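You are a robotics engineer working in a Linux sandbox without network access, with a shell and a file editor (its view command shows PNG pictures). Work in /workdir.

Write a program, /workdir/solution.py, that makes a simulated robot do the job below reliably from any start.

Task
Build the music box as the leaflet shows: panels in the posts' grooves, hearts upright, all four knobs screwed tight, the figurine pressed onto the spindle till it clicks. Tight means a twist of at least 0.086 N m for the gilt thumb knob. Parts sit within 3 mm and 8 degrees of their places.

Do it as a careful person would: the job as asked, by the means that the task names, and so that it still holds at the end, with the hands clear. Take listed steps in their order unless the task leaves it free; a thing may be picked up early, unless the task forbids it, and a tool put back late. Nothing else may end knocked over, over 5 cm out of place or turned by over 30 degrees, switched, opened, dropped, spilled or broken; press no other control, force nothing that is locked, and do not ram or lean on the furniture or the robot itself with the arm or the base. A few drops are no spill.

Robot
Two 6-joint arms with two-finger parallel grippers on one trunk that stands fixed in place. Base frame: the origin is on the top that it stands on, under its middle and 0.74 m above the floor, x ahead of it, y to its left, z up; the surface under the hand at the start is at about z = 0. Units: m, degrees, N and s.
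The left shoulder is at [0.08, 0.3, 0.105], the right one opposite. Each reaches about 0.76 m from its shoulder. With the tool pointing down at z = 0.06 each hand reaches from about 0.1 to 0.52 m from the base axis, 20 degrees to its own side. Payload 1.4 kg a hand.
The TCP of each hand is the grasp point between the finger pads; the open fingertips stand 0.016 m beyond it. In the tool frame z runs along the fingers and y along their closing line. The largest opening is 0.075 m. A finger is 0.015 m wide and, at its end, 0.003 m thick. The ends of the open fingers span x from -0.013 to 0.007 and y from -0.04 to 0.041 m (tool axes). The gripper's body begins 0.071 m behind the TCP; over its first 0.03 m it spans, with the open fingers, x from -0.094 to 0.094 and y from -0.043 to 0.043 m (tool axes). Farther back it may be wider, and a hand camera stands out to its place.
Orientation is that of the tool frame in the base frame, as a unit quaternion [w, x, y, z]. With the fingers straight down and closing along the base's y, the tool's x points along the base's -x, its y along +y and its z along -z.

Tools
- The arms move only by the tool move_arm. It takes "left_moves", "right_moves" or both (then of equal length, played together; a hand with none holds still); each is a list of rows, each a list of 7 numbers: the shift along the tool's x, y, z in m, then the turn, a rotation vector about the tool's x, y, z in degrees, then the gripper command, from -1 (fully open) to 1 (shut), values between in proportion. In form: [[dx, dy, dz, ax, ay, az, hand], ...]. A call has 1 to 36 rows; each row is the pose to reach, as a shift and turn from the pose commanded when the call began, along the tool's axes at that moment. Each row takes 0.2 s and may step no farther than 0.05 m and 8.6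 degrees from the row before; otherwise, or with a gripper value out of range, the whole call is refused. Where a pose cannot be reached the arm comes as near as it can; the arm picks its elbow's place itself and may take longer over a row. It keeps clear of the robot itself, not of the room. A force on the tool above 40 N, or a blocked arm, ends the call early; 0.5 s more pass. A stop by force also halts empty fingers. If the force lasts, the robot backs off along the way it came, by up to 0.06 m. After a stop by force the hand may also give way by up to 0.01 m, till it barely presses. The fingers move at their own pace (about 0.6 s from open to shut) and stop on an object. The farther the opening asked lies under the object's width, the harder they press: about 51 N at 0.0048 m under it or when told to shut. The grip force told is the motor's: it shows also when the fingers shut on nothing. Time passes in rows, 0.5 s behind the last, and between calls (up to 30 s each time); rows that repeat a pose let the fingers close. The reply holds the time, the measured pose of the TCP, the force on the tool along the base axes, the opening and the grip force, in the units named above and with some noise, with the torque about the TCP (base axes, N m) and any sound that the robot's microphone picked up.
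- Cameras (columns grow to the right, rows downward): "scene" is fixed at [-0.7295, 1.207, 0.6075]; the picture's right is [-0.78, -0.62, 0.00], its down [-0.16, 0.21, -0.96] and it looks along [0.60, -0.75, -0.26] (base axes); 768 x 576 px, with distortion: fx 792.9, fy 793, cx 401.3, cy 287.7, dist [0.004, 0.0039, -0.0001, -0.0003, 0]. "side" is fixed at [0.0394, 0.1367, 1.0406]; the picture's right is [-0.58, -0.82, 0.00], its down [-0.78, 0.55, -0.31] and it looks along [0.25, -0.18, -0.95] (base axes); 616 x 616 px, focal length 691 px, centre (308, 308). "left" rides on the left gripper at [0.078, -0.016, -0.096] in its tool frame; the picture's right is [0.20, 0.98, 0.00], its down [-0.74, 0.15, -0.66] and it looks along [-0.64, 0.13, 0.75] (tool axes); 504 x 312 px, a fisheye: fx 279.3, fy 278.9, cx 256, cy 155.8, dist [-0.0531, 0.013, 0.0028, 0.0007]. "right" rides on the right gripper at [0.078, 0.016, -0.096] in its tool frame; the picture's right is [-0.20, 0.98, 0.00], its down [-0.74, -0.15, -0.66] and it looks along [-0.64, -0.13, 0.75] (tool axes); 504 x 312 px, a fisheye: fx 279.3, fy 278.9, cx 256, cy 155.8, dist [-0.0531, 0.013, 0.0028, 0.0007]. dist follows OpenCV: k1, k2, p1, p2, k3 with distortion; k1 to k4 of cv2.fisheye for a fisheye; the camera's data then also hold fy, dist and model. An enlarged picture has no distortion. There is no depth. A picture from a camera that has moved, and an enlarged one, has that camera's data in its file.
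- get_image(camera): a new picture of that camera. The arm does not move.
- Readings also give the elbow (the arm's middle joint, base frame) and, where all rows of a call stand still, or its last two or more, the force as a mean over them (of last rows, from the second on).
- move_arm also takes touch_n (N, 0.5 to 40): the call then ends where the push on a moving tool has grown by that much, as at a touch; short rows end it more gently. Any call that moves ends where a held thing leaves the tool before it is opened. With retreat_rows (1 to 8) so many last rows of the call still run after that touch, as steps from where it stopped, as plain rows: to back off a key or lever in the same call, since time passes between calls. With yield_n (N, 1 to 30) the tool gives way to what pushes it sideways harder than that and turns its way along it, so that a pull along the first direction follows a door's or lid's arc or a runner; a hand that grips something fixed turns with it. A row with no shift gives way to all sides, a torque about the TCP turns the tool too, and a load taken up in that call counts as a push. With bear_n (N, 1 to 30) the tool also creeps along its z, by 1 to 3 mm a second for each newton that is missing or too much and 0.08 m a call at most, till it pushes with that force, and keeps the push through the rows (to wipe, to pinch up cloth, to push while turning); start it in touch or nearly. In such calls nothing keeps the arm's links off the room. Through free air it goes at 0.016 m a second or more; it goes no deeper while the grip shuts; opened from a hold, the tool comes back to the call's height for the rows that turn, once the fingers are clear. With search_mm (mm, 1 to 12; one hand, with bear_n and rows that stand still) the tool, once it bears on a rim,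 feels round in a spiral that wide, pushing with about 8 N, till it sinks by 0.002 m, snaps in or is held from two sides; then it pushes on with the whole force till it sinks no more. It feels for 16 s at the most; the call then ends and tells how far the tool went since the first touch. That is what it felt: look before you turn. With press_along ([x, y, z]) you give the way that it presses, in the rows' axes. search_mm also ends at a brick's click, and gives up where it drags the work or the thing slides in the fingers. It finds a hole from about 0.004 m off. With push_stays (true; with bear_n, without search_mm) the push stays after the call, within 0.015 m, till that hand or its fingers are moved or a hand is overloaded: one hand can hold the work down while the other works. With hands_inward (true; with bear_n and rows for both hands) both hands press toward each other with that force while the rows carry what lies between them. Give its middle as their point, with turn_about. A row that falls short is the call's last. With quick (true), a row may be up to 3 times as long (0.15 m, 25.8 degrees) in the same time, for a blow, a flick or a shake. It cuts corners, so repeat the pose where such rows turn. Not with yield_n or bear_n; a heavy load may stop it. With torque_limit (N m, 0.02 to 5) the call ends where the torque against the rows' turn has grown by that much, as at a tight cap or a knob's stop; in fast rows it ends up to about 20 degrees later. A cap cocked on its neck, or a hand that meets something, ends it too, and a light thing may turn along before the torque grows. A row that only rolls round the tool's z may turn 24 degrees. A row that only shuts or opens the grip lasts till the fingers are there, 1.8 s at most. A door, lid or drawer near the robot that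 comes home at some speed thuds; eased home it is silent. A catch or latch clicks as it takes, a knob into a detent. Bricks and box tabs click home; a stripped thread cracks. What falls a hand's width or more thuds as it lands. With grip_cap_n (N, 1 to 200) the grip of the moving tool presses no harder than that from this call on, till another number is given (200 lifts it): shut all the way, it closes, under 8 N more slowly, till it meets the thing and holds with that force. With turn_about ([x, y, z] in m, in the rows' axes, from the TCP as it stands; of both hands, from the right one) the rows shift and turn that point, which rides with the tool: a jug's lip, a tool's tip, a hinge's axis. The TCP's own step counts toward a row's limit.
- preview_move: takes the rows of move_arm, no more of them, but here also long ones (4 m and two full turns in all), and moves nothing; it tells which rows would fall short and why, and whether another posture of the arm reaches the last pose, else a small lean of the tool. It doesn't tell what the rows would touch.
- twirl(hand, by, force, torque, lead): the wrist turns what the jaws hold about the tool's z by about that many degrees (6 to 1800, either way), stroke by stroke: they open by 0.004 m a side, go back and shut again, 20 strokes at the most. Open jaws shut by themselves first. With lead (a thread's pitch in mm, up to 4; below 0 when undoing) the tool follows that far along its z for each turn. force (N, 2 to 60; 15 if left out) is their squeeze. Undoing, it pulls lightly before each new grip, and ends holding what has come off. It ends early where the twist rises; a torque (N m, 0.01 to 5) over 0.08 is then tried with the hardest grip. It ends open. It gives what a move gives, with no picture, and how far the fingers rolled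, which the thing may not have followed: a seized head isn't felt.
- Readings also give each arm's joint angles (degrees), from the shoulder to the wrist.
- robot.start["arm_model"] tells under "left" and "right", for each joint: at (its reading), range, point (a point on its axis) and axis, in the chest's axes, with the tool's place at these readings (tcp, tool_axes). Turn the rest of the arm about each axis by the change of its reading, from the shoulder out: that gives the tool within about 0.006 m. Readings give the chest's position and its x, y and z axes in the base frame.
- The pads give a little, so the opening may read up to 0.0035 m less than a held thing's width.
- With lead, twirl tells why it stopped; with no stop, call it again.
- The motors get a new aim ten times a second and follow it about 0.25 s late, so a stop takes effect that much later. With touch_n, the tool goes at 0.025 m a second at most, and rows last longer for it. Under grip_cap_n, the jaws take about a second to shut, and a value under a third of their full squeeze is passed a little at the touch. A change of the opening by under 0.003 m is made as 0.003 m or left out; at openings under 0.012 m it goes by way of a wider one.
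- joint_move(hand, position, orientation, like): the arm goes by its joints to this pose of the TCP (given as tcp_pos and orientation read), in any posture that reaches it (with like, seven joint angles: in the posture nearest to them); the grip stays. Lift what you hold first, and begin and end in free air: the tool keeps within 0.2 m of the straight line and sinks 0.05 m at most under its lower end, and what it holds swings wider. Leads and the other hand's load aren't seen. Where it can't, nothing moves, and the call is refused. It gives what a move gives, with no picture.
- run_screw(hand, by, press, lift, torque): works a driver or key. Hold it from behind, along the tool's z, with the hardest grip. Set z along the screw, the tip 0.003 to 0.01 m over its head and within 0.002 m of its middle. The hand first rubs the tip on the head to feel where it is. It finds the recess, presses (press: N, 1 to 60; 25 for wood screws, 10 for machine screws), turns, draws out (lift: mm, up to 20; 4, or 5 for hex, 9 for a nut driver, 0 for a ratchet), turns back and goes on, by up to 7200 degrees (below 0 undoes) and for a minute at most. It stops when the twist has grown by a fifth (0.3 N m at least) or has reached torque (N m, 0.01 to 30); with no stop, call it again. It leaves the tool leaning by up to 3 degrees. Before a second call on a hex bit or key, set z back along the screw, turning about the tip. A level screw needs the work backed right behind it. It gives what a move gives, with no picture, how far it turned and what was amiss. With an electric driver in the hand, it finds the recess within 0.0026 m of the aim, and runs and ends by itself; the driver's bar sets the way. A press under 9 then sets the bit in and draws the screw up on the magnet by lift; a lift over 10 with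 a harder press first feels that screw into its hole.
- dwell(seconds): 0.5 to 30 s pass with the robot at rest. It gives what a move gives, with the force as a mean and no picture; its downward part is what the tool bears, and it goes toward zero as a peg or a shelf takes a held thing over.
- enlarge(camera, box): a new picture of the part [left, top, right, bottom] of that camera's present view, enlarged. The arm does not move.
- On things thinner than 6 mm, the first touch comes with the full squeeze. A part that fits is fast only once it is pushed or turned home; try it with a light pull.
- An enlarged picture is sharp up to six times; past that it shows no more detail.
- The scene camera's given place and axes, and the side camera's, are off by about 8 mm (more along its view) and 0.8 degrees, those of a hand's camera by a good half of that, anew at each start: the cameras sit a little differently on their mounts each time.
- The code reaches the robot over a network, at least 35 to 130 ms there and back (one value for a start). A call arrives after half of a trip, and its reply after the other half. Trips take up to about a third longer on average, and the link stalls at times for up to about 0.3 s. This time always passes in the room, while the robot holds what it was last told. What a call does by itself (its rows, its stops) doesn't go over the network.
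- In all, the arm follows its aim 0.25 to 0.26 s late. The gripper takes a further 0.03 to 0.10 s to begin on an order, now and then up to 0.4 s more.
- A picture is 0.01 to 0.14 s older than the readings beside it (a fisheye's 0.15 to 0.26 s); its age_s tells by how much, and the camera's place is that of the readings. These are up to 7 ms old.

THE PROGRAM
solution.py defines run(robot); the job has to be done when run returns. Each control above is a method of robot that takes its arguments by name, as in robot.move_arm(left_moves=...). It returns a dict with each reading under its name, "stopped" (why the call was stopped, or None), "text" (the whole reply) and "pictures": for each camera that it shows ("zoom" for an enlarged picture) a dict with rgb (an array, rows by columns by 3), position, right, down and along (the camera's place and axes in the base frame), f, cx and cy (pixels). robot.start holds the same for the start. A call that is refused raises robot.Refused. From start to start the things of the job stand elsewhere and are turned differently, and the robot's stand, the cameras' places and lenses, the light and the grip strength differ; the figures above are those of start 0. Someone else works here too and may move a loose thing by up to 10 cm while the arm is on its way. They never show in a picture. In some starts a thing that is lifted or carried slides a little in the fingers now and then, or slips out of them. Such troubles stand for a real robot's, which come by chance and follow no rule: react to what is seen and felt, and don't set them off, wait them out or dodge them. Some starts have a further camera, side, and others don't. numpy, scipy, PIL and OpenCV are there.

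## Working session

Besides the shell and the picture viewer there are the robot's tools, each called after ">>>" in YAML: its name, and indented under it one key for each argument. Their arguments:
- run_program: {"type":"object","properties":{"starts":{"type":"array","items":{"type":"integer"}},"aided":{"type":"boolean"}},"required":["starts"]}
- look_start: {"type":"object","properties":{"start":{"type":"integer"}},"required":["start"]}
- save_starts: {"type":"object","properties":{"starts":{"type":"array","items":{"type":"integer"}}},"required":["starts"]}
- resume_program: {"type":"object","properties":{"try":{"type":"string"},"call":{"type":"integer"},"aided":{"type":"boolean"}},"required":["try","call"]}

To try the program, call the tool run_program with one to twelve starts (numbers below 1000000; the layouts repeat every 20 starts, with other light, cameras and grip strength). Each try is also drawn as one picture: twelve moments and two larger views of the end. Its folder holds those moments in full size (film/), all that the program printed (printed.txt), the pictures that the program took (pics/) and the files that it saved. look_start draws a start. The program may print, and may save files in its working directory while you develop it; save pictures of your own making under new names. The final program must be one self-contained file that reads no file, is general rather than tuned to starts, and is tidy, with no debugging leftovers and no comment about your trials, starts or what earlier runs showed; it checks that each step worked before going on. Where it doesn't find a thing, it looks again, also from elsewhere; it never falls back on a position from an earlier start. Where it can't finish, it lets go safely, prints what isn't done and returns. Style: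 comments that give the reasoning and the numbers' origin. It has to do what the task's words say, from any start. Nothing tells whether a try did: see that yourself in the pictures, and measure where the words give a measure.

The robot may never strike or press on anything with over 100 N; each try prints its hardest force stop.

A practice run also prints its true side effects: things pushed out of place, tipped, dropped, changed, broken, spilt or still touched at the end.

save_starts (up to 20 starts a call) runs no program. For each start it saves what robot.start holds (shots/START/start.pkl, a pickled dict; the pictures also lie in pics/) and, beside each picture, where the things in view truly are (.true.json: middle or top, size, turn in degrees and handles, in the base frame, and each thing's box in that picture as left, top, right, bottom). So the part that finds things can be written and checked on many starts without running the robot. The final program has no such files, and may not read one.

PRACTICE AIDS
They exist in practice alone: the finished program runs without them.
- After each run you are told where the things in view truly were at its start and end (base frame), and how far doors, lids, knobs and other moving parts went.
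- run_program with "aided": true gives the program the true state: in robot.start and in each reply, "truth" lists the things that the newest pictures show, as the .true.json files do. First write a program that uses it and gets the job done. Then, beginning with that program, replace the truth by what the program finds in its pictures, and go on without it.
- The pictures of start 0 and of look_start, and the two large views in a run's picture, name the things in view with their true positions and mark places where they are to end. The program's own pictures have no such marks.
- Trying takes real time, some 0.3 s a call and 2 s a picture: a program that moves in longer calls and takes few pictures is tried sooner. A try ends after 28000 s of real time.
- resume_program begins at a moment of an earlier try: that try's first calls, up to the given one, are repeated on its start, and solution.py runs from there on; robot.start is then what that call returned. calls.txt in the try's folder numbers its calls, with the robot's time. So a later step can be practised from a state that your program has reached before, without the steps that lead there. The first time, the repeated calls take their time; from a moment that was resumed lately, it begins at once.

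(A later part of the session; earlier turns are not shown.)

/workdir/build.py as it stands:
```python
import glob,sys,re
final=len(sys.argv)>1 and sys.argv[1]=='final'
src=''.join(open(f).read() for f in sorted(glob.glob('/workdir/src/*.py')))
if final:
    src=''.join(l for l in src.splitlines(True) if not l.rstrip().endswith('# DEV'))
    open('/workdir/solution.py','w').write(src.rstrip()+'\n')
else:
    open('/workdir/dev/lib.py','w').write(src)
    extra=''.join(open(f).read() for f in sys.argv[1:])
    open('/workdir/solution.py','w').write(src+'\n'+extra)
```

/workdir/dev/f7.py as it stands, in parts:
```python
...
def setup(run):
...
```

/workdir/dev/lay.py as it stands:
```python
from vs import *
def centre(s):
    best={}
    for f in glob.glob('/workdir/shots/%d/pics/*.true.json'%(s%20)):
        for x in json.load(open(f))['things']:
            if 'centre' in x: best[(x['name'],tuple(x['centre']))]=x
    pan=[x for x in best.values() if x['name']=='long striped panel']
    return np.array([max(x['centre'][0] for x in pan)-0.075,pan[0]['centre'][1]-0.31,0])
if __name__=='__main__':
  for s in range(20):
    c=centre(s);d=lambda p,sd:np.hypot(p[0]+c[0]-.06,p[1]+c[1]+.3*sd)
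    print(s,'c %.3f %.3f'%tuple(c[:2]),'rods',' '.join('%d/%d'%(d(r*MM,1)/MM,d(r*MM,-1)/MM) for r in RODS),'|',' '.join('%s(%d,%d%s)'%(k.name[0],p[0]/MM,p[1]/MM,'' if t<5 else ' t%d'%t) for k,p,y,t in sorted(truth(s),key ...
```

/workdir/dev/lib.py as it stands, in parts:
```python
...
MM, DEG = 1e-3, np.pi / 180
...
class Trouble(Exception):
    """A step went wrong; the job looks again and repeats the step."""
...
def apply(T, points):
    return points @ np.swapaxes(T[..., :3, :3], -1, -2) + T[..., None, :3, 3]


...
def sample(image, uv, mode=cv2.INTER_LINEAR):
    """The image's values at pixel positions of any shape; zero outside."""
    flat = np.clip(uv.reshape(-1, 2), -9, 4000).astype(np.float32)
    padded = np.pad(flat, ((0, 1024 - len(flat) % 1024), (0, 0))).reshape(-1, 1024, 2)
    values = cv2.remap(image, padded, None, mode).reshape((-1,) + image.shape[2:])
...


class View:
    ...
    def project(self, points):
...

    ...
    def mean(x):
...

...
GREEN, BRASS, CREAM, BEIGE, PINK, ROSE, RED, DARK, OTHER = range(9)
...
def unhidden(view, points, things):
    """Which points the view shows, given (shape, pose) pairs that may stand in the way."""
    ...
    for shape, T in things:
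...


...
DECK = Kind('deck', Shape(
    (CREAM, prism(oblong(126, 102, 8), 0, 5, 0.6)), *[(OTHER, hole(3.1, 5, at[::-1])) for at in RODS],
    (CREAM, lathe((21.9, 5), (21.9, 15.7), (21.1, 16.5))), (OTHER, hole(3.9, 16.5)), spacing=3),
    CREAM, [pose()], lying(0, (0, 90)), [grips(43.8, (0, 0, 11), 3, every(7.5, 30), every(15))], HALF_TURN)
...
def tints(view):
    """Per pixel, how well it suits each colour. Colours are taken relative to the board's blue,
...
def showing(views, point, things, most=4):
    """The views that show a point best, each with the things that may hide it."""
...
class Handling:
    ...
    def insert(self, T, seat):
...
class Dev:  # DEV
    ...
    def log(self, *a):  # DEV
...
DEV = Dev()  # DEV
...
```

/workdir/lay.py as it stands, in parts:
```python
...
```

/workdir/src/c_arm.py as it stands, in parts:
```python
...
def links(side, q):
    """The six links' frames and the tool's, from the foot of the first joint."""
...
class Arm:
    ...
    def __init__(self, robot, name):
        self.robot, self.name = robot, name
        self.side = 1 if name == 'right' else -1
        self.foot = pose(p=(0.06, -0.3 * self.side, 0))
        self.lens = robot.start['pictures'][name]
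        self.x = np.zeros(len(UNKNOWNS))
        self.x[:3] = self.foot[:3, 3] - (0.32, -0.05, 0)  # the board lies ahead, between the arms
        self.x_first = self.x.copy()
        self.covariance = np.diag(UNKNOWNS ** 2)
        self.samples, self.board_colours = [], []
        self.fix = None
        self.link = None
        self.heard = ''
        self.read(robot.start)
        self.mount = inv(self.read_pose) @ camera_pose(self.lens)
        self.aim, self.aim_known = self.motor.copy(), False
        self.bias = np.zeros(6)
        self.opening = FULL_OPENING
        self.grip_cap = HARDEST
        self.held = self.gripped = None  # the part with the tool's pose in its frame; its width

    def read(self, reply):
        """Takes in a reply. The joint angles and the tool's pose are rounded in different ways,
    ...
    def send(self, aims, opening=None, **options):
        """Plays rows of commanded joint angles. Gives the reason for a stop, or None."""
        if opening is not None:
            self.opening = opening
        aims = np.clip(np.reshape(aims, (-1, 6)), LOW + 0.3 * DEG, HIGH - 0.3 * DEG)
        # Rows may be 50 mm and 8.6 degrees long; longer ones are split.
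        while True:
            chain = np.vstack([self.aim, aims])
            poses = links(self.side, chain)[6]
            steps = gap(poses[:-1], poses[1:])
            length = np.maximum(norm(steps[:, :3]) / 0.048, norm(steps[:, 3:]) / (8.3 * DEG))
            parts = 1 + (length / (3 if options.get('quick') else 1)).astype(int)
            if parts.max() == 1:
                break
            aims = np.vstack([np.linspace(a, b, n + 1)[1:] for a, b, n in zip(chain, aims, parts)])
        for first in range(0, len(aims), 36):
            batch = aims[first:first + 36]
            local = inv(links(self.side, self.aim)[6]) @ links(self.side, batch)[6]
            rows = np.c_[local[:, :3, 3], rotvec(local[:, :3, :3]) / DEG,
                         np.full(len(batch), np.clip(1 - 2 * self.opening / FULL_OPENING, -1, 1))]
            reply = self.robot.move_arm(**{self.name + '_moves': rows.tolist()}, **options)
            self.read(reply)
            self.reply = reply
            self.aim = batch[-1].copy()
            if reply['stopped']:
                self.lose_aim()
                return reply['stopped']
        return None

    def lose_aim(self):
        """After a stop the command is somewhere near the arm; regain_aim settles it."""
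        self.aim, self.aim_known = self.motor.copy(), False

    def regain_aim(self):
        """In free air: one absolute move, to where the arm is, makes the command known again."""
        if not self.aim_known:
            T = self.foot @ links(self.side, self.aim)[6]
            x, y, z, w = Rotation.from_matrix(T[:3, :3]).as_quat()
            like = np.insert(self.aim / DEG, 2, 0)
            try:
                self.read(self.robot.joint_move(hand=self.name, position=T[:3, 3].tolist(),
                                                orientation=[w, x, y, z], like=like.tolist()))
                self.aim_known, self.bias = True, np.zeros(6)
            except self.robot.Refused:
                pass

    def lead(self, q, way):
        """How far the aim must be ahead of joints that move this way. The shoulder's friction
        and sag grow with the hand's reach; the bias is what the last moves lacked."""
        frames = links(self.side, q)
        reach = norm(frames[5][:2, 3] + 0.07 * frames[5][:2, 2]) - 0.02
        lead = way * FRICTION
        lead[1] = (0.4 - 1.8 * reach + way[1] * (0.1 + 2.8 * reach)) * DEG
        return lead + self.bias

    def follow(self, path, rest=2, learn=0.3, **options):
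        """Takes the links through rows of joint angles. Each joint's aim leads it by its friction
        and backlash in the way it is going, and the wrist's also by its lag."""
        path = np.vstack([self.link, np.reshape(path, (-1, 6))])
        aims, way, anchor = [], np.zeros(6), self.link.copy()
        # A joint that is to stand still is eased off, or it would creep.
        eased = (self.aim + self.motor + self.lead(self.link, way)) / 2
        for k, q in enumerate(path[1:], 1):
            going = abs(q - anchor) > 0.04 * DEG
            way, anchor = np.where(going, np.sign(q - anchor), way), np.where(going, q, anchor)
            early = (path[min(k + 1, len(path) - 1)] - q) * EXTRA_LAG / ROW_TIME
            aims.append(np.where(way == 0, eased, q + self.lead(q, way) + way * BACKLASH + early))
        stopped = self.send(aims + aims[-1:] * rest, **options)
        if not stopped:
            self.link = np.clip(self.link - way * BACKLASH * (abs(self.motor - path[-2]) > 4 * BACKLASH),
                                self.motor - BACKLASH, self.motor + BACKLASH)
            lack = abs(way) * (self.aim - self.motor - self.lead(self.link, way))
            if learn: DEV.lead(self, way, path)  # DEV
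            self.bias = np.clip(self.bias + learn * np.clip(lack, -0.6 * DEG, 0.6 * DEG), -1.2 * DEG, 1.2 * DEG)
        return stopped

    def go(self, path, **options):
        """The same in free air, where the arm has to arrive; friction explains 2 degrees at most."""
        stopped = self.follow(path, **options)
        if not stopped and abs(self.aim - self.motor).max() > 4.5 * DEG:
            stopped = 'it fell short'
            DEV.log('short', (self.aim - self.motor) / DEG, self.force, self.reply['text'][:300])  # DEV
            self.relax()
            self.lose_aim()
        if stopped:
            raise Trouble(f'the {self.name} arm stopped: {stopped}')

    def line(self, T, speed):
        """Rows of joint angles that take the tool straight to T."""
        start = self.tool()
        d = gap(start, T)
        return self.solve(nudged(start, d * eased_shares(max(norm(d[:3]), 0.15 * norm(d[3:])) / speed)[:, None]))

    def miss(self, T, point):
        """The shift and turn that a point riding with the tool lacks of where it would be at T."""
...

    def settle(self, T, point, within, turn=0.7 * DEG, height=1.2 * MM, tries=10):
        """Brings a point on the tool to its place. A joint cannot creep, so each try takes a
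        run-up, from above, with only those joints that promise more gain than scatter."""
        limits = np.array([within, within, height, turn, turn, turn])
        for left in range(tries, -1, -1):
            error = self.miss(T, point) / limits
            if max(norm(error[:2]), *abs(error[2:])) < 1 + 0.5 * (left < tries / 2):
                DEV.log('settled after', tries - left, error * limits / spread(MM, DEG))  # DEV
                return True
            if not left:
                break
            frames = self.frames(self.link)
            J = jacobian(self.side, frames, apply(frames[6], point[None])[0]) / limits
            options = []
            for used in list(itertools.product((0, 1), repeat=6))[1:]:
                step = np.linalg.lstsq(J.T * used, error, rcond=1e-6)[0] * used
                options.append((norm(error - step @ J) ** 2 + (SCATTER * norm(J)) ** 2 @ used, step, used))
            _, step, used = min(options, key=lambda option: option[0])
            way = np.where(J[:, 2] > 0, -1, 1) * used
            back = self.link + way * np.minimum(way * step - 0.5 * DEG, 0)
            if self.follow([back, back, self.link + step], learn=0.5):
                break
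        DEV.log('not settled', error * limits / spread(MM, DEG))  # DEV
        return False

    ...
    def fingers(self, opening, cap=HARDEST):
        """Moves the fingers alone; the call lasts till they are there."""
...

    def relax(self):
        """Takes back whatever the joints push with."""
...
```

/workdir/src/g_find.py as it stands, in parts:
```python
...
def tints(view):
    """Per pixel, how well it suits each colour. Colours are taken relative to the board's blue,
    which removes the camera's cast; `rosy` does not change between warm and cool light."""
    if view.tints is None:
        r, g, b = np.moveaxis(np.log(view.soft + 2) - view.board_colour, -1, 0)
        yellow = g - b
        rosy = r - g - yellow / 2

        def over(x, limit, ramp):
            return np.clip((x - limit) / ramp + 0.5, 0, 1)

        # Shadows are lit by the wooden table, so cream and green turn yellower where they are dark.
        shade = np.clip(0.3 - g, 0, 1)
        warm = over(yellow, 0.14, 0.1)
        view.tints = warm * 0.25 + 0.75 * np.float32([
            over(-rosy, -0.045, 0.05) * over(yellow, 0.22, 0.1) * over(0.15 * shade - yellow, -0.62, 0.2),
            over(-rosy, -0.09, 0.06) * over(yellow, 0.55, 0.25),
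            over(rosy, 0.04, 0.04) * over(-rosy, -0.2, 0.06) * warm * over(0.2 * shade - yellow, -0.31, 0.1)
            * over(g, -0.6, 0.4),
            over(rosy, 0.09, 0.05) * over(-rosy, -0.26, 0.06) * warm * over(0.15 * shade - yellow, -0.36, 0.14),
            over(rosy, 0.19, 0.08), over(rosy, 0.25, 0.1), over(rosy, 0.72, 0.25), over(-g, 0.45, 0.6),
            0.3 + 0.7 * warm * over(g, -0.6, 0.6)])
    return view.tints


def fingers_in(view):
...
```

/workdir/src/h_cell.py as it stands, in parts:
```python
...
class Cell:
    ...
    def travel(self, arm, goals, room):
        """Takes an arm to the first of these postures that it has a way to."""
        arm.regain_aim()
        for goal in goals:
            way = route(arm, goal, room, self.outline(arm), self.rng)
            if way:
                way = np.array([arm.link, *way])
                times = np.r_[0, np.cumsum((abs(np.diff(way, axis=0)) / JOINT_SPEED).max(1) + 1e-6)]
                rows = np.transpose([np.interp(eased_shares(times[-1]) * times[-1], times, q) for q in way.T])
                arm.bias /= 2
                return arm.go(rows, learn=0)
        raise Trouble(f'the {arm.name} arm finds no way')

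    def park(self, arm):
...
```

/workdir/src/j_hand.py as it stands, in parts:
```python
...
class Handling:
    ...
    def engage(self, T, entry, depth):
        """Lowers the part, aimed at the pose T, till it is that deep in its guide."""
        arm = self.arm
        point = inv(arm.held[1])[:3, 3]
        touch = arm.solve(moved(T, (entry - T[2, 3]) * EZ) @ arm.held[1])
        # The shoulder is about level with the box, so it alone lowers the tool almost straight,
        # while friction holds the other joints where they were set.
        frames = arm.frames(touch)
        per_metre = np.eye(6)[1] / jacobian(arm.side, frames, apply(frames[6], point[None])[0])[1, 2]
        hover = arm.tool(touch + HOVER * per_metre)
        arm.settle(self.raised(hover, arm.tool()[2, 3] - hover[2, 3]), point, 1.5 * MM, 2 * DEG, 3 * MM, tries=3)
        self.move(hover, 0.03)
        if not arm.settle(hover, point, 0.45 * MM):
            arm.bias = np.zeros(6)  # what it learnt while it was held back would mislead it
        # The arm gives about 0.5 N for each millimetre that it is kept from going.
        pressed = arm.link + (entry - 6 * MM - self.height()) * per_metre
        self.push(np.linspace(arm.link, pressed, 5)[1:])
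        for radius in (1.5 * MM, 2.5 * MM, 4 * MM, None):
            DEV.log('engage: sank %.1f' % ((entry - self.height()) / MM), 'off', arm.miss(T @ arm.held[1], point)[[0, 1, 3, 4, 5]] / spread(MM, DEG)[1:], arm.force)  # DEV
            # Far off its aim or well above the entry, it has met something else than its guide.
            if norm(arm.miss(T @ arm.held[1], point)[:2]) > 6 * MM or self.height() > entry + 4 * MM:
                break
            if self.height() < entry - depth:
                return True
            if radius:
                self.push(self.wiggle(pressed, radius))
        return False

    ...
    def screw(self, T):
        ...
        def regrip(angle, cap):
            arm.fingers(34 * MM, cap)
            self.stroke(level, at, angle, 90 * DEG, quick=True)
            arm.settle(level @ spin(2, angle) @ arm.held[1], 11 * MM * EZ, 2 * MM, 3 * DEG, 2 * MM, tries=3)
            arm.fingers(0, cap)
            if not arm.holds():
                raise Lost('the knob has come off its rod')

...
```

View /workdir/v/f6.png

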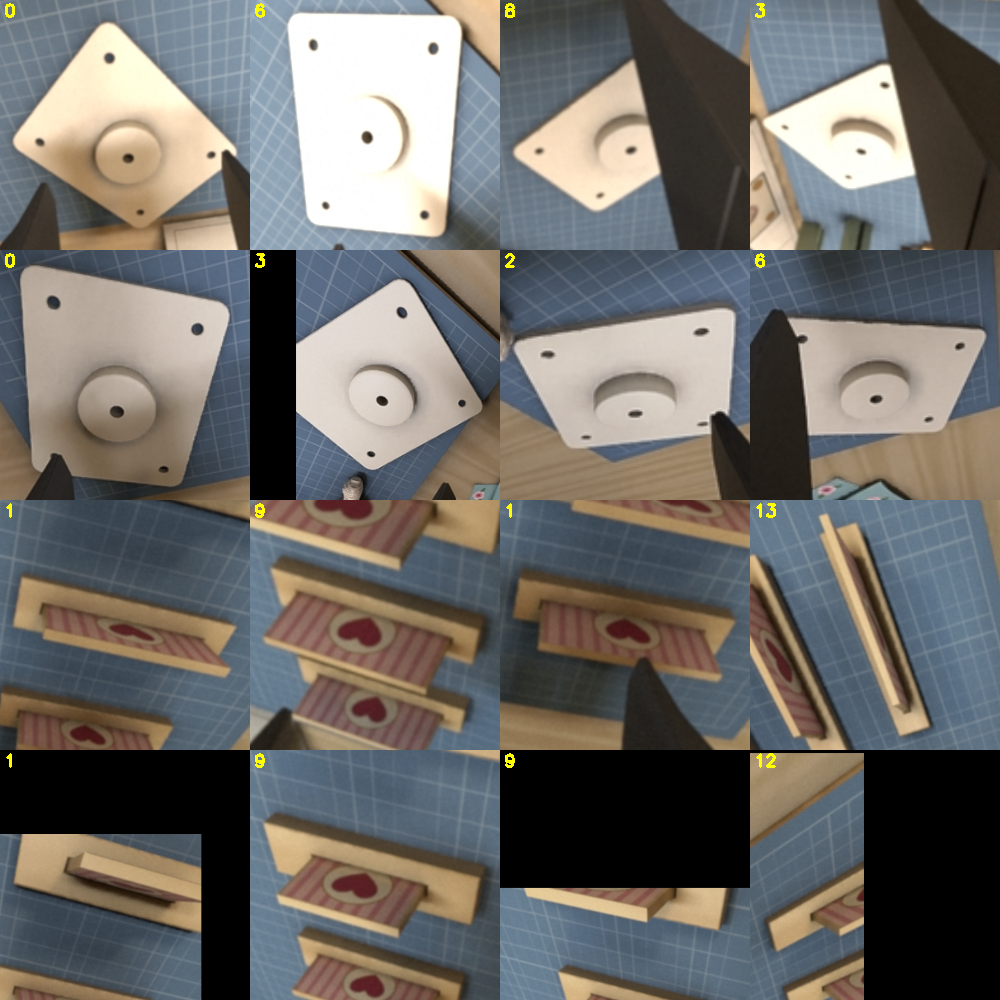

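```bash
cd /workdir/dev; cat > f11.py <<'EOF'
from f7 import *
runs=[r.split('/')[-1] for r in sorted(G.glob('/workdir/runs/02[67]_*')+G.glob('/workdir/runs/03[02]_*'))]
for run in runs:
    views,things,room,_=setup(run);T=[T for s,T in things if s is DECK.shape][0];q=T[:3,3];out=[]
    for v,o in showing(views,q,[]):
        P=apply(T,DECK.shape.skin);ok=unhidden(v,P,[(DECK.shape,T),*o])&(DECK.shape.skin_normal[:,2]>.9)&(DECK.shape.skin_colour==CREAM)
        if ok.sum()<5: continue
        px=sample(v.soft,v.project(P[ok]));r,g,b=(np.log(px+2)-v.board_colour).T;y=g-b
        out.append('y%.2f r%.2f R%3d t%.2f'%(np.median(y),np.median(r-g-y/2),np.median(px[:,0]),sample(tints(v)[CREAM],v.project(P[ok])).mean()))
    print(run[-7:],' | '.join(out))
EOF
python3 f11.py; grep -n "found deck\|closely" ../runs/030_start45/log.txt
```

```text
_start0 y0.24 r0.10 R220 t0.97 | y0.20 r0.05 R254 t0.73 | y0.17 r0.05 R254 t0.63 | y0.24 r0.11 R220 t0.97
_start1 y0.28 r0.13 R160 t0.75 | y0.24 r0.11 R206 t0.88 | y0.25 r0.11 R206 t0.99 | y0.27 r0.12 R191 t0.93
start24 y0.25 r0.12 R192 t0.87 | y0.27 r0.12 R186 t0.81 | y0.23 r0.12 R218 t0.96 | y0.21 r0.07 R253 t0.97
start25 y0.28 r0.11 R179 t0.75 | y0.20 r0.06 R254 t0.87 | y0.25 r0.11 R188 t0.90 | y0.22 r0.06 R254 t0.87
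start26 y0.34 r0.13 R152 t0.63 | y0.27 r0.12 R194 t0.88 | y0.25 r0.11 R242 t0.94 | y0.25 r0.11 R244 t0.90
start30 y0.24 r0.11 R205 t0.98 | y0.22 r0.11 R231 t0.92 | y0.16 r0.11 R254 t0.77 | y0.23 r0.11 R215 t0.97
start36 y0.26 r0.11 R203 t0.82 | y0.30 r0.11 R172 t0.69 | y0.22 r0.09 R244 t0.97 | y0.25 r0.11 R194 t0.99
start45 y0.27 r0.11 R222 t0.66 | y0.10 r0.07 R254 t0.16 | y0.14 r0.05 R254 t0.40 | y0.23 r0.10 R243 t0.97
start46 y0.23 r0.11 R239 t0.94 | y0.31 r0.13 R167 t0.76 | y0.25 r0.11 R243 t0.96 | y0.19 r0.07 R253 t0.80
start50 y0.23 r0.09 R252 t0.95 | y0.20 r0.09 R239 t0.92 | y0.14 r0.09 R253 t0.54 | y0.22 r0.11 R229 t0.96
start21 y0.28 r0.13 R173 t0.78 | y0.22 r0.11 R222 t0.99 | y0.23 r0.11 R224 t0.98 | y0.26 r0.13 R195 t0.93
start27 y0.23 r0.11 R237 t0.96 | y0.23 r0.11 R220 t0.98 | y0.23 r0.11 R207 t0.90 | y0.23 r0.11 R237 t0.99
start32 y0.20 r0.10 R236 t0.97 | y0.23 r0.11 R237 t0.85 | y0.23 r0.11 R237 t0.85 | y0.25 r0.12 R214 t0.85
start37 y0.23 r0.11 R214 t0.97 | y0.25 r0.12 R189 t0.93 | y0.25 r0.12 R182 t0.83 | y0.24 r0.11 R207 t0.98
start38 y0.24 r0.11 R192 t0.93 | y0.31 r0.12 R163 t0.65 | y0.25 r0.11 R203 t0.94 | y0.23 r0.11 R218 t0.98
start56 y0.23 r0.12 R211 t0.89 | y0.27 r0.13 R174 t0.85 | y0.22 r0.12 R192 t0.97 | y0.20 r0.11 R240 t0.94
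5:[15] found deck 0.34 [  86.3 -227.7   26.5]
6:[19]   closely 0.46
```

```bash
cd /workdir; python3 - <<'EOF'
import sys;sys.path.insert(0,'dev');from ed import *
sub('g_find.py',"""            0.3 + 0.7 * warm * over(g, -0.6, 0.6)])
""","""            0.3 + 0.7 * warm * over(g, -0.6, 0.6)])
        # Cream is so bright that it may come out plain white.
        view.tints[CREAM] = np.maximum(view.tints[CREAM], over(view.soft[..., 0], 249, 8))
""")
sub('c_arm.py','''        """The same in free air, where the arm has to arrive; friction explains 2 degrees at most."""
        stopped = self.follow(path, **options)
        if not stopped and abs(self.aim - self.motor).max() > 4.5 * DEG:
''','''        """The same in free air, where the arm has to arrive. If it lags by more than friction
        explains, the robot has held it back near itself or a limit, and with it the command."""
        stopped = self.follow(path, **options)
        lag = self.aim - self.motor + self.bias
        beyond = np.maximum(lag - self.lead(self.link, np.ones(6)), self.lead(self.link, -np.ones(6)) - lag).max()
        self.aim_known &= beyond < 0.8 * DEG
        if beyond > 0.8 * DEG: DEV.log('beyond %.1f' % (beyond / DEG), self.name, self.motor / DEG)  # DEV
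        if not stopped and beyond > 3.5 * DEG:
''')
sub('c_arm.py','''one absolute move, to where the arm is, makes the command known again."""''','''one absolute move, to the supposed command, makes it the real one again."""''')
sub('h_cell.py',"""                return arm.go(rows, learn=0)
""","""                arm.go(rows, learn=0)
                return arm.regain_aim()
""")
EOF
grep -n "plan knob" runs/032_start*/log.txt | cut -c1-120; awk '/plan knob/{c++} c>=1' runs/032_start38/log.txt | grep -v "plinth\|state" | cut -c1-150 | head -120
```

```text
runs/032_start21/log.txt:259:[95] == plan knob right 0.9 seat lean 15 > 15 t=793
runs/032_start21/log.txt:265:[97] == plan knob right 0.7 seat lean 16 > 15 t=806
runs/032_start21/log.txt:292:[101] == plan knob right 1.6 seat lean 15 > 15 t=972
runs/032_start21/log.txt:298:[103] == plan knob right 1.5 seat lean 16 > 14 t=985
runs/032_start21/log.txt:327:[107] == plan knob left 1.4 seat lean 25 > 25 t=1167
runs/032_start21/log.txt:333:[109] == plan knob left 1.1 seat lean 26 > 24 t=1192
runs/032_start21/log.txt:361:[113] == plan knob left 1.2 seat lean 15 > 15 t=1385
runs/032_start21/log.txt:367:[115] == plan knob left 1.2 seat lean 16 > 14 t=1398
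runs/032_start27/log.txt:228:[89] == plan knob right 0.7 seat lean 15 > 15 t=614
runs/032_start27/log.txt:234:[91] == plan knob right 0.6 seat lean 17 > 15 t=628
runs/032_start27/log.txt:259:[95] == plan knob right 0.7 seat lean 15 > 15 t=802
runs/032_start27/log.txt:265:[97] == plan knob right 0.5 seat lean 16 > 14 t=815
runs/032_start27/log.txt:289:[101] == plan knob right 0.7 seat lean 14 > 15 t=979
runs/032_start27/log.txt:295:[103] == plan knob right 0.6 seat lean 16 > 14 t=994
runs/032_start27/log.txt:319:[107] == plan knob right 0.7 seat lean 15 > 15 t=1154
runs/032_start27/log.txt:325:[109] == plan knob right 0.6 seat lean 16 > 14 t=1167
runs/032_start32/log.txt:278:[88] == plan knob right 1.0 seat lean 14 > 15 t=780
runs/032_start32/log.txt:284:[90] == plan knob right 0.9 seat lean 15 > 14 t=792
runs/032_start32/log.txt:310:[94] == plan knob right 1.6 seat lean 25 > 25 t=964
runs/032_start32/log.txt:316:[96] == plan knob right 1.3 seat lean 26 > 25 t=978
runs/032_start32/log.txt:345:[100] == plan knob right 1.6 seat lean 25 > 25 t=1171
runs/032_start32/log.txt:351:[102] == plan knob right 1.3 seat lean 26 > 24 t=1183
runs/032_start32/log.txt:381:[106] == plan knob left 0.7 seat lean 15 > 15 t=1378
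runs/032_start32/log.txt:387:[108] == plan knob left 0.6 seat lean 14 > 13 t=1400
runs/032_start37/log.txt:271:[81] == plan knob right 0.7 seat lean 14 > 15 t=691
runs/032_start37/log.txt:277:[83] == plan knob right 0.6 seat lean 16 > 14 t=703
runs/032_start37/log.txt:301:[87] == plan knob right 0.7 seat lean 15 > 15 t=856
runs/032_start37/log.txt:307:[89] == plan knob right 0.6 seat lean 16 > 15 t=872
runs/032_start37/log.txt:332:[93] == plan knob right 0.6 seat lean 6 > 15 t=1043
runs/032_start37/log.txt:338:[95] == plan knob right 0.5 seat lean 15 > 14 t=1061
runs/032_start37/log.txt:362:[99] == plan knob right 0.7 seat lean 15 > 15 t=1220
runs/032_start37/log.txt:368:[101] == plan knob right 0.7 seat lean 16 > 14 t=1233
runs/032_start38/log.txt:231:[77] == plan knob right 0.7 seat lean 15 > 15 t=625
runs/032_start38/log.txt:237:[79] == plan knob right 0.6 seat lean 16 > 15 t=636
runs/032_start38/log.txt:262:[83] == plan knob right 1.0 seat lean 15 > 15 t=812
runs/032_start38/log.txt:268:[85] == plan knob right 0.9 seat lean 16 > 15 t=827
runs/032_start38/log.txt:296:[89] == plan knob left 0.5 seat lean 14 > 15 t=1011
runs/032_start38/log.txt:302:[91] == plan knob left 0.3 seat lean 15 > 14 t=1028
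runs/032_start38/log.txt:326:[95] == plan knob right 1.8 seat lean 25 > 25 t=1186
runs/032_start38/log.txt:332:[97] == plan knob right 1.7 seat lean 27 > 24 t=1204
runs/032_start38/log.txt:355:[103] == plan knob left 0.5 seat lean 15 > 15 t=1422
runs/032_start56/log.txt:262:[91] == plan knob right 0.7 seat lean 15 > 15 t=714
runs/032_start56/log.txt:268:[93] == plan knob right 0.6 seat lean 17 > 15 t=724
runs/032_start56/log.txt:293:[97] == plan knob right 0.8 seat lean 15 > 15 t=898
runs/032_start56/log.txt:299:[99] == plan knob right 0.7 seat lean 16 > 15 t=912
runs/032_start56/log.txt:324:[103] == plan knob right 0.8 seat lean 14 > 15 t=1072
runs/032_start56/log.txt:330:[105] == plan knob right 0.8 seat lean 16 > 14 t=1084
runs/032_start56/log.txt:357:[109] == plan knob right 1.6 seat lean 25 > 25 t=1263
runs/032_start56/log.txt:363:[111] == plan knob right 1.3 seat lean 26 > 25 t=1276
[77] == plan knob right 0.7 seat lean 15 > 15 t=625
[78] spot knob 0.61 [ 0.1 -0.3  1.1  1.3  0.4  2.9]
[78] settled after 0 [ 2.5 -1.8  0.1  1.9 -0.2 -0. ]
[78] settled after 0 [ 1.1  0.4 -0.   0.2 -0.3 -0.3]
[78] closed 18.7 of 19.8 59.8
[79] feel 0.66 [ 0.8  0.2  0.2  0.3 -0.2 -0.2]
[79] == plan knob right 0.6 seat lean 16 > 15 t=636
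[80] feel 0.57 [-0.3 -0.   0.4  0.1 -0.4 -0. ]
[81] settled after 2 [-1.   1.5  0.2 -0.7  0.3  0.1]
[81] settled after 2 [ 0.3  0.2 -1.  -0.1  0.3 -0.2]
[81] engage: sank 4.1 off [ 0.6  0.4  0.5 -0.2 -0.2] [-2.2 -2.8 -0.2]
[81] span 72.0 -152.0 height 87.14576754658698
[81] settled after 0 [ 0.5 -1.6  1.5 -0.1 -0.  -0.1]
[81] settled after 1 [-0.6 -1.1 -0.4  0.4  0.6  0.4]
[81] settled after 0 [ 1.1 -0.6 -0.8  0.1  0.  -0.1]
[81] settled after 2 [ 0.  -0.4 -0.2  0.6  0.4  0.5]
[81] settled after 0 [-1.1 -0.9  0.8  0.   0.2  0.3]
[81] settled after 0 [-0.2 -0.7 -0.3  0.   0.1  0.2]
[81] settled after 0 [ 0.3 -0.1  1.4  0.1  0.1  0.3]
[81] settled after 0 [ 1.3 -0.2  0.1 -0.   0.2 -0. ]
[81] settled after 0 [-0.  -0.4  0.2  0.1  0.1  0.1]
[81] settled after 0 [-1.3 -0.2  0.8 -0.1  0.2  0.1]
[81] settled after 0 [0.2 0.  1.3 0.1 0.1 0.2]
[82] seen 0.62 [-0.2  0.4 -0.3 -1.4 -0.6 -2.2]
[82] settled after 0 [ 0.1 -0.3  1.5  0.   0.2  0.2]
[82] tighten 7.467499242869632 stopped in row 4 (right hand): the torque grew by the amount asked; the commanded pose is now the measured one [0.02, 0
[82] settled after 2 [ 0.8  2.1  1.1  1.1 -0.6 -3.5]
[82] last [0.08, -0.03, 0.22] 33.4
[83] seen 0.40 [-0.4  0.7  0.3  0.7 -0.8 -3.4]
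[83] == plan knob right 1.0 seat lean 15 > 15 t=812
[84] spot knob 0.61 [ 0.3 -0.2  0.9  1.1  0.6  2.5]
[84] settled after 0 [ 1.5  1.1  0.1  1.1  0.4 -0.3]
[84] settled after 1 [ 0.9  0.6  0.4  0.1  0.  -0. ]
[84] closed 18.7 of 19.8 59.5
[85] feel 0.67 [ 0.1  0.3  0.2  0.  -0.5 -0. ]
[85] == plan knob right 0.9 seat lean 16 > 15 t=827
[86] feel 0.64 [-0.3 -0.   0.5 -0.  -0.2  0. ]
[87] settled after 1 [ 1.3  0.1  0.1  0.1 -0.3 -0.1]
[87] settled after 1 [ 0.3 -0.2  0.8  0.1 -0.2 -0. ]
[87] engage: sank 1.9 off [ 0.9  0.4  0.2 -0.3 -0. ] [-1.6 -0.4 -0.1]
[87] engage: sank 4.4 off [-0.  -0.1  0.4 -0.5  0. ] [-7.2 -5.6 -4.2]
[87] span 74.0 -110.0 height 86.78553841054203
[87] settled after 0 [ 0.3  0.4 -1.9 -0.3  0.5  0.2]
[87] settled after 2 [-0.5 -0.3 -2.7 -0.1  0.6  0.4]
[87] settled after 0 [ 0.4 -0.5 -0.4 -0.1  0.3 -0. ]
[87] settled after 0 [-0.2 -0.2 -0.7 -0.1  0.4 -0. ]
[87] settled after 0 [-0.4 -0.4 -0.  -0.1  0.4  0.1]
[87] settled after 0 [ 0.   0.1 -0.5  0.   0.3  0.3]
[87] settled after 0 [ 0.2 -0.5 -0.2 -0.2  0.4  0.1]
[87] settled after 0 [-1.  -0.2 -0.5 -0.1  0.4  0.4]
[87] settled after 0 [-1.  -0.7 -0.9 -0.2  0.3 -0. ]
[87] settled after 0 [-0.4 -0.7 -0.5 -0.1  0.3 -0. ]
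[87] settled after 0 [ 0.3 -0.2  0.1 -0.2  0.4  0.2]
[87] settled after 0 [-0.1 -0.4 -0.  -0.2  0.3 -0.1]
[87] settled after 0 [-0.2  0.8 -0.7 -0.1  0.4  0.1]
[88] seen 0.65 [-0.3  0.1  0.1 -0.5 -0.5 -0.3]
[88] settled after 0 [ 1.9 -0.3 -0.  -0.1  0.4  0.2]
[88] tighten 4.560381951017027 stopped in row 3 (right hand): the torque grew by the amount asked; the commanded pose is now the measured one [-0.08, 
[88] settled after 1 [-0.9  0.1  0.6 -0.2  0.5 -2.8]
[88] last [0.09, -0.02, 0.28] 34.9
[89] seen 0.55 [-0.6 -0.3  0.5  0.2 -0.7  0.9]
[89] == plan knob left 0.5 seat lean 14 > 15 t=1011
[90] spot knob 0.55 [-0.2 -0.1  1.1 -1.4 -0.5 -2. ]
[90] settled after 0 [-1.1  1.6  0.1 -1.1 -0.6 -0.2]
[90] settled after 0 [-0.7 -0.7  0.8 -0.4 -0.3 -0.3]
[90] closed 18.7 of 19.8 59.8
[91] feel 0.71 [-0.7  0.3 -0.1 -0.1 -0.7  0. ]
[91] == plan knob left 0.3 seat lean 15 > 14 t=1028
[92] feel 0.58 [ 0.   0.  -0.  -0.  -0.2  0. ]
[93] settled after 1 [ 1.   0.5  0.5 -0.7 -0.8 -0.2]
[93] settled after 1 [-0.  -0.3  0.6 -0.2 -0.2 -0.2]
[93] engage: sank 4.8 off [-0.8 -1.2 -0.7 -0.7 -0.4] [-2.7  2.9  0. ]
[93] span 40.0 -188.0 height 86.35620636910923
[93] settled after 0 [-1.1 -1.2  0.5  0.5 -0.1 -0.3]
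[93] settled after 1 [-1.4 -1.1 -0.4  0.3 -0.1 -0.5]
[93] settled after 0 [-1.1 -0.8  1.   0.2 -0.3 -0.4]
[93] settled after 1 [-1.1  0.2 -0.5  0.3 -0.   0.2]
[93] settled after 1 [-1.   0.4  1.1 -0.1 -0.5  0.3]
[93] settled after 0 [-0.6 -1.3  0.2  0.2 -0.3  0.1]
[93] settled after 1 [-1.3  0.2 -1.3  0.4 -0.1  0.9]
[93] settled after 0 [-1.  -0.3 -0.5  0.3 -0.1 -0.1]
[93] settled after 0 [-1.   0.7 -0.4  0.2 -0.1  0. ]
[93] settled after 0 [-0.8 -0.6  0.4  0.2 -0.2 -0.1]
[94] seen 0.64 [ 0.9  0.8 -0.4 -0.6  0.9 -1.6]
[94] settled after 0 [ 0.5  0.1  0.8  0.3 -0.1  0.4]
[94] tighten 7.026680973083762 stopped in row 4 (left hand): the torque grew by the amount asked; the commanded pose is now the measured one [0.17, 0.
[94] settled after 0 [ 1.5 -1.   0.3 -0.5 -0.1 -3. ]
[94] last [-0.06, -0.09, 0.22] 34.2
[95] seen 0.50 [-0.1  0.5 -0.7 -0.6 -0.7  1.3]
[95] == plan knob right 1.8 seat lean 25 > 25 t=1186
[96] spot knob 0.62 [ 0.   0.3  0.6 -1.4 -1.4 -0.7]
[96] settled after 0 [-0.1  1.7  0.2 -1.1 -1.5  0.5]
[96] settled after 2 [-1.  -1.2  0.6  0.2 -0.1  0. ]
[96] closed 18.7 of 19.8 60.1
[97] feel 0.71 [-0.6  0.4  0.6 -0.4 -1.2  0.5]
[97] == plan knob right 1.7 seat lean 27 > 24 t=1204
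[98] feel 0.66 [-0.1  0.   0.1 -0.1  0.6  0.1]
[99] settled after 3 [-1.4  1.1 -0.6  1.2 -0.8  0.2]
[99] settled after 7 [-0.2 -0.1 -0.   0.9 -0.3  0.1]
[99] engage: sank 4.1 off [-0.1 -0.   1.3 -0.7  0.1] [-8.3 -7.2 -2.6]
[99] span 26.0 -102.0 height 87.11158587928334
[99] settled after 3 [-0.2  0.3  2.1  0.8 -0.1 -0.2]
[99] settled after 1 [ 0.2 -0.2 -1.5 -0.2 -0.1 -0.1]
[99] settled after 2 [-1.5 -2.1  0.4  0.3 -0.   0.6]
[99] settled after 3 [-0.4  0.  -1.1  0.3  0.1 -0.3]
[99] settled after 1 [-0.5 -0.6 -0.3  0.1 -0.  -0.5]
[99] not settled [ 1.7  2.5  5.9  1.3 -0.9  0. ]
[99] not settled [-2.5 -2.6 -5.3 -0.4  0.5  0.4]
[99] settled after 3 [-1.  -0.8 -1.7  0.2  0.3 -0.3]
[99] settled after 3 [ 0.9  1.  -1.   0.3 -0.3  0.5]
[99] settled after 1 [-0.6  0.2 -1.7 -0.2  0.4 -0.3]
[99] not settled [ 0.4  0.2  4.5  0.8 -0.6 -0. ]
[99] not settled [ -4.4  -4.7 -11.4  -1.6   1.2   0.3]
[99] not settled [ 0.2 -2.6 -7.9 -0.8  1.2 -0.8]
[99] !! trouble Lost('the knob has come off its rod')
[103] find_in 0.69 [35.8 48.8 83.9]
[103] == plan knob left 0.5 seat lean 15 > 15 t=1422
[103] settled after 0 [ 0.7 -0.6  0.  -0.2 -0.3  0.3]
[103] settled after 1 [ 0.4 -0.5  0.1  0.1  0.3 -0.2]
[103] closed 18.7 of 19.8 60.0
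```

```bash
cd /workdir; python3 - <<'EOF'
import sys;sys.path.insert(0,'dev');from ed import *
s=open('src/c_arm.py').read()
a=s.index('    def go(self');b=s.index('    def line(self')
s=s[:a]+'''    def held_back(self):
        """By how much the joints lag beyond what friction explains."""
        lag, way = self.aim - self.motor + self.bias, np.ones(6)
        return np.maximum(lag - self.lead(self.link, way), self.lead(self.link, -way) - lag).max()

    def go(self, path, **options):
        """Follows a path in free air, where the arm has to arrive."""
        stopped = self.follow(path, **options)
        if not stopped and self.held_back() > 3.5 * DEG:
            stopped = 'it fell short'
            DEV.log('short', (self.aim - self.motor) / DEG, self.force, self.reply['text'][:300])  # DEV
            self.relax()
        if stopped:
            raise Trouble(f'the {self.name} arm stopped: {stopped}')

'''+s[b:]
a=s.index('    def lose_aim(self');b=s.index('    def lead(self')
s=s[:a]+'''    def regain_aim(self):
        """Rows count from the robot's command, which is only roughly known after a stop, or after the
        robot has held the arm back near itself or a limit. One absolute move, to where the arm is,
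        makes it known again."""
        if not self.aim_known:
            aim = self.motor.copy()
            T = self.foot @ links(self.side, aim)[6]
            x, y, z, w = Rotation.from_matrix(T[:3, :3]).as_quat()
            with contextlib.suppress(self.robot.Refused):
                self.read(self.robot.joint_move(hand=self.name, position=T[:3, 3].tolist(), orientation=[w, x, y, z],
                                                like=np.insert(aim / DEG, 2, 0).tolist()))
                DEV.log('regain', self.name, (self.aim - aim) / DEG, 'moved', (self.motor - aim) / DEG, 'at', aim / DEG)  # DEV
                self.aim, self.aim_known, self.bias = aim, True, np.zeros(6)

'''+s[b:]
s=s.replace("""                self.lose_aim()
                return reply['stopped']""","""                self.aim, self.aim_known = self.motor.copy(), False
                return reply['stopped']""")
s=s.replace("""            lack = abs(way) *""","""            self.aim_known &= self.held_back() < 0.8 * DEG
            lack = abs(way) *""")
s=s.replace("""            if not left:
                break
            frames = self.frames(self.link)
""","""            if not left:
                break
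            self.regain_aim()
            frames = self.frames(self.link)
""")
open('src/c_arm.py','w').write(s)
sub('j_hand.py',"""        if not arm.settle(hover, point, 0.45 * MM):
            arm.bias = np.zeros(6)  # what it learnt while it was held back would mislead it
""","""        if not arm.settle(hover, point, 0.45 * MM):
            arm.bias = np.zeros(6)  # what it learnt while it was held back would mislead it
""")
sub('j_hand.py',"""            arm.fingers(34 * MM, cap)
            self.stroke""","""            arm.fingers(34 * MM, cap)
            self.stroke""")
EOF
grep -n "lose_aim" src/*.py; python3 build.py
```

```text
(no output)
```

```bash
cd /workdir; python3 - <<'EOF'
import sys;sys.path.insert(0,'dev');from ed import *
sub('c_arm.py',"""                break
            self.regain_aim()
            frames""","""                break
            frames""")
sub('c_arm.py',"""            error = self.miss(T, point) / limits
""","""            self.regain_aim()
            error = self.miss(T, point) / limits
""")
EOF
python3 build.py; python3 -c "import ast;ast.parse(open('solution.py').read())"; cd dev; timeout 200 python3 sim.py 4 | tail -20
```

```text
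4: ||p L16>10 R50>39 |f R14>14 R40>43 R14>14 9s
```

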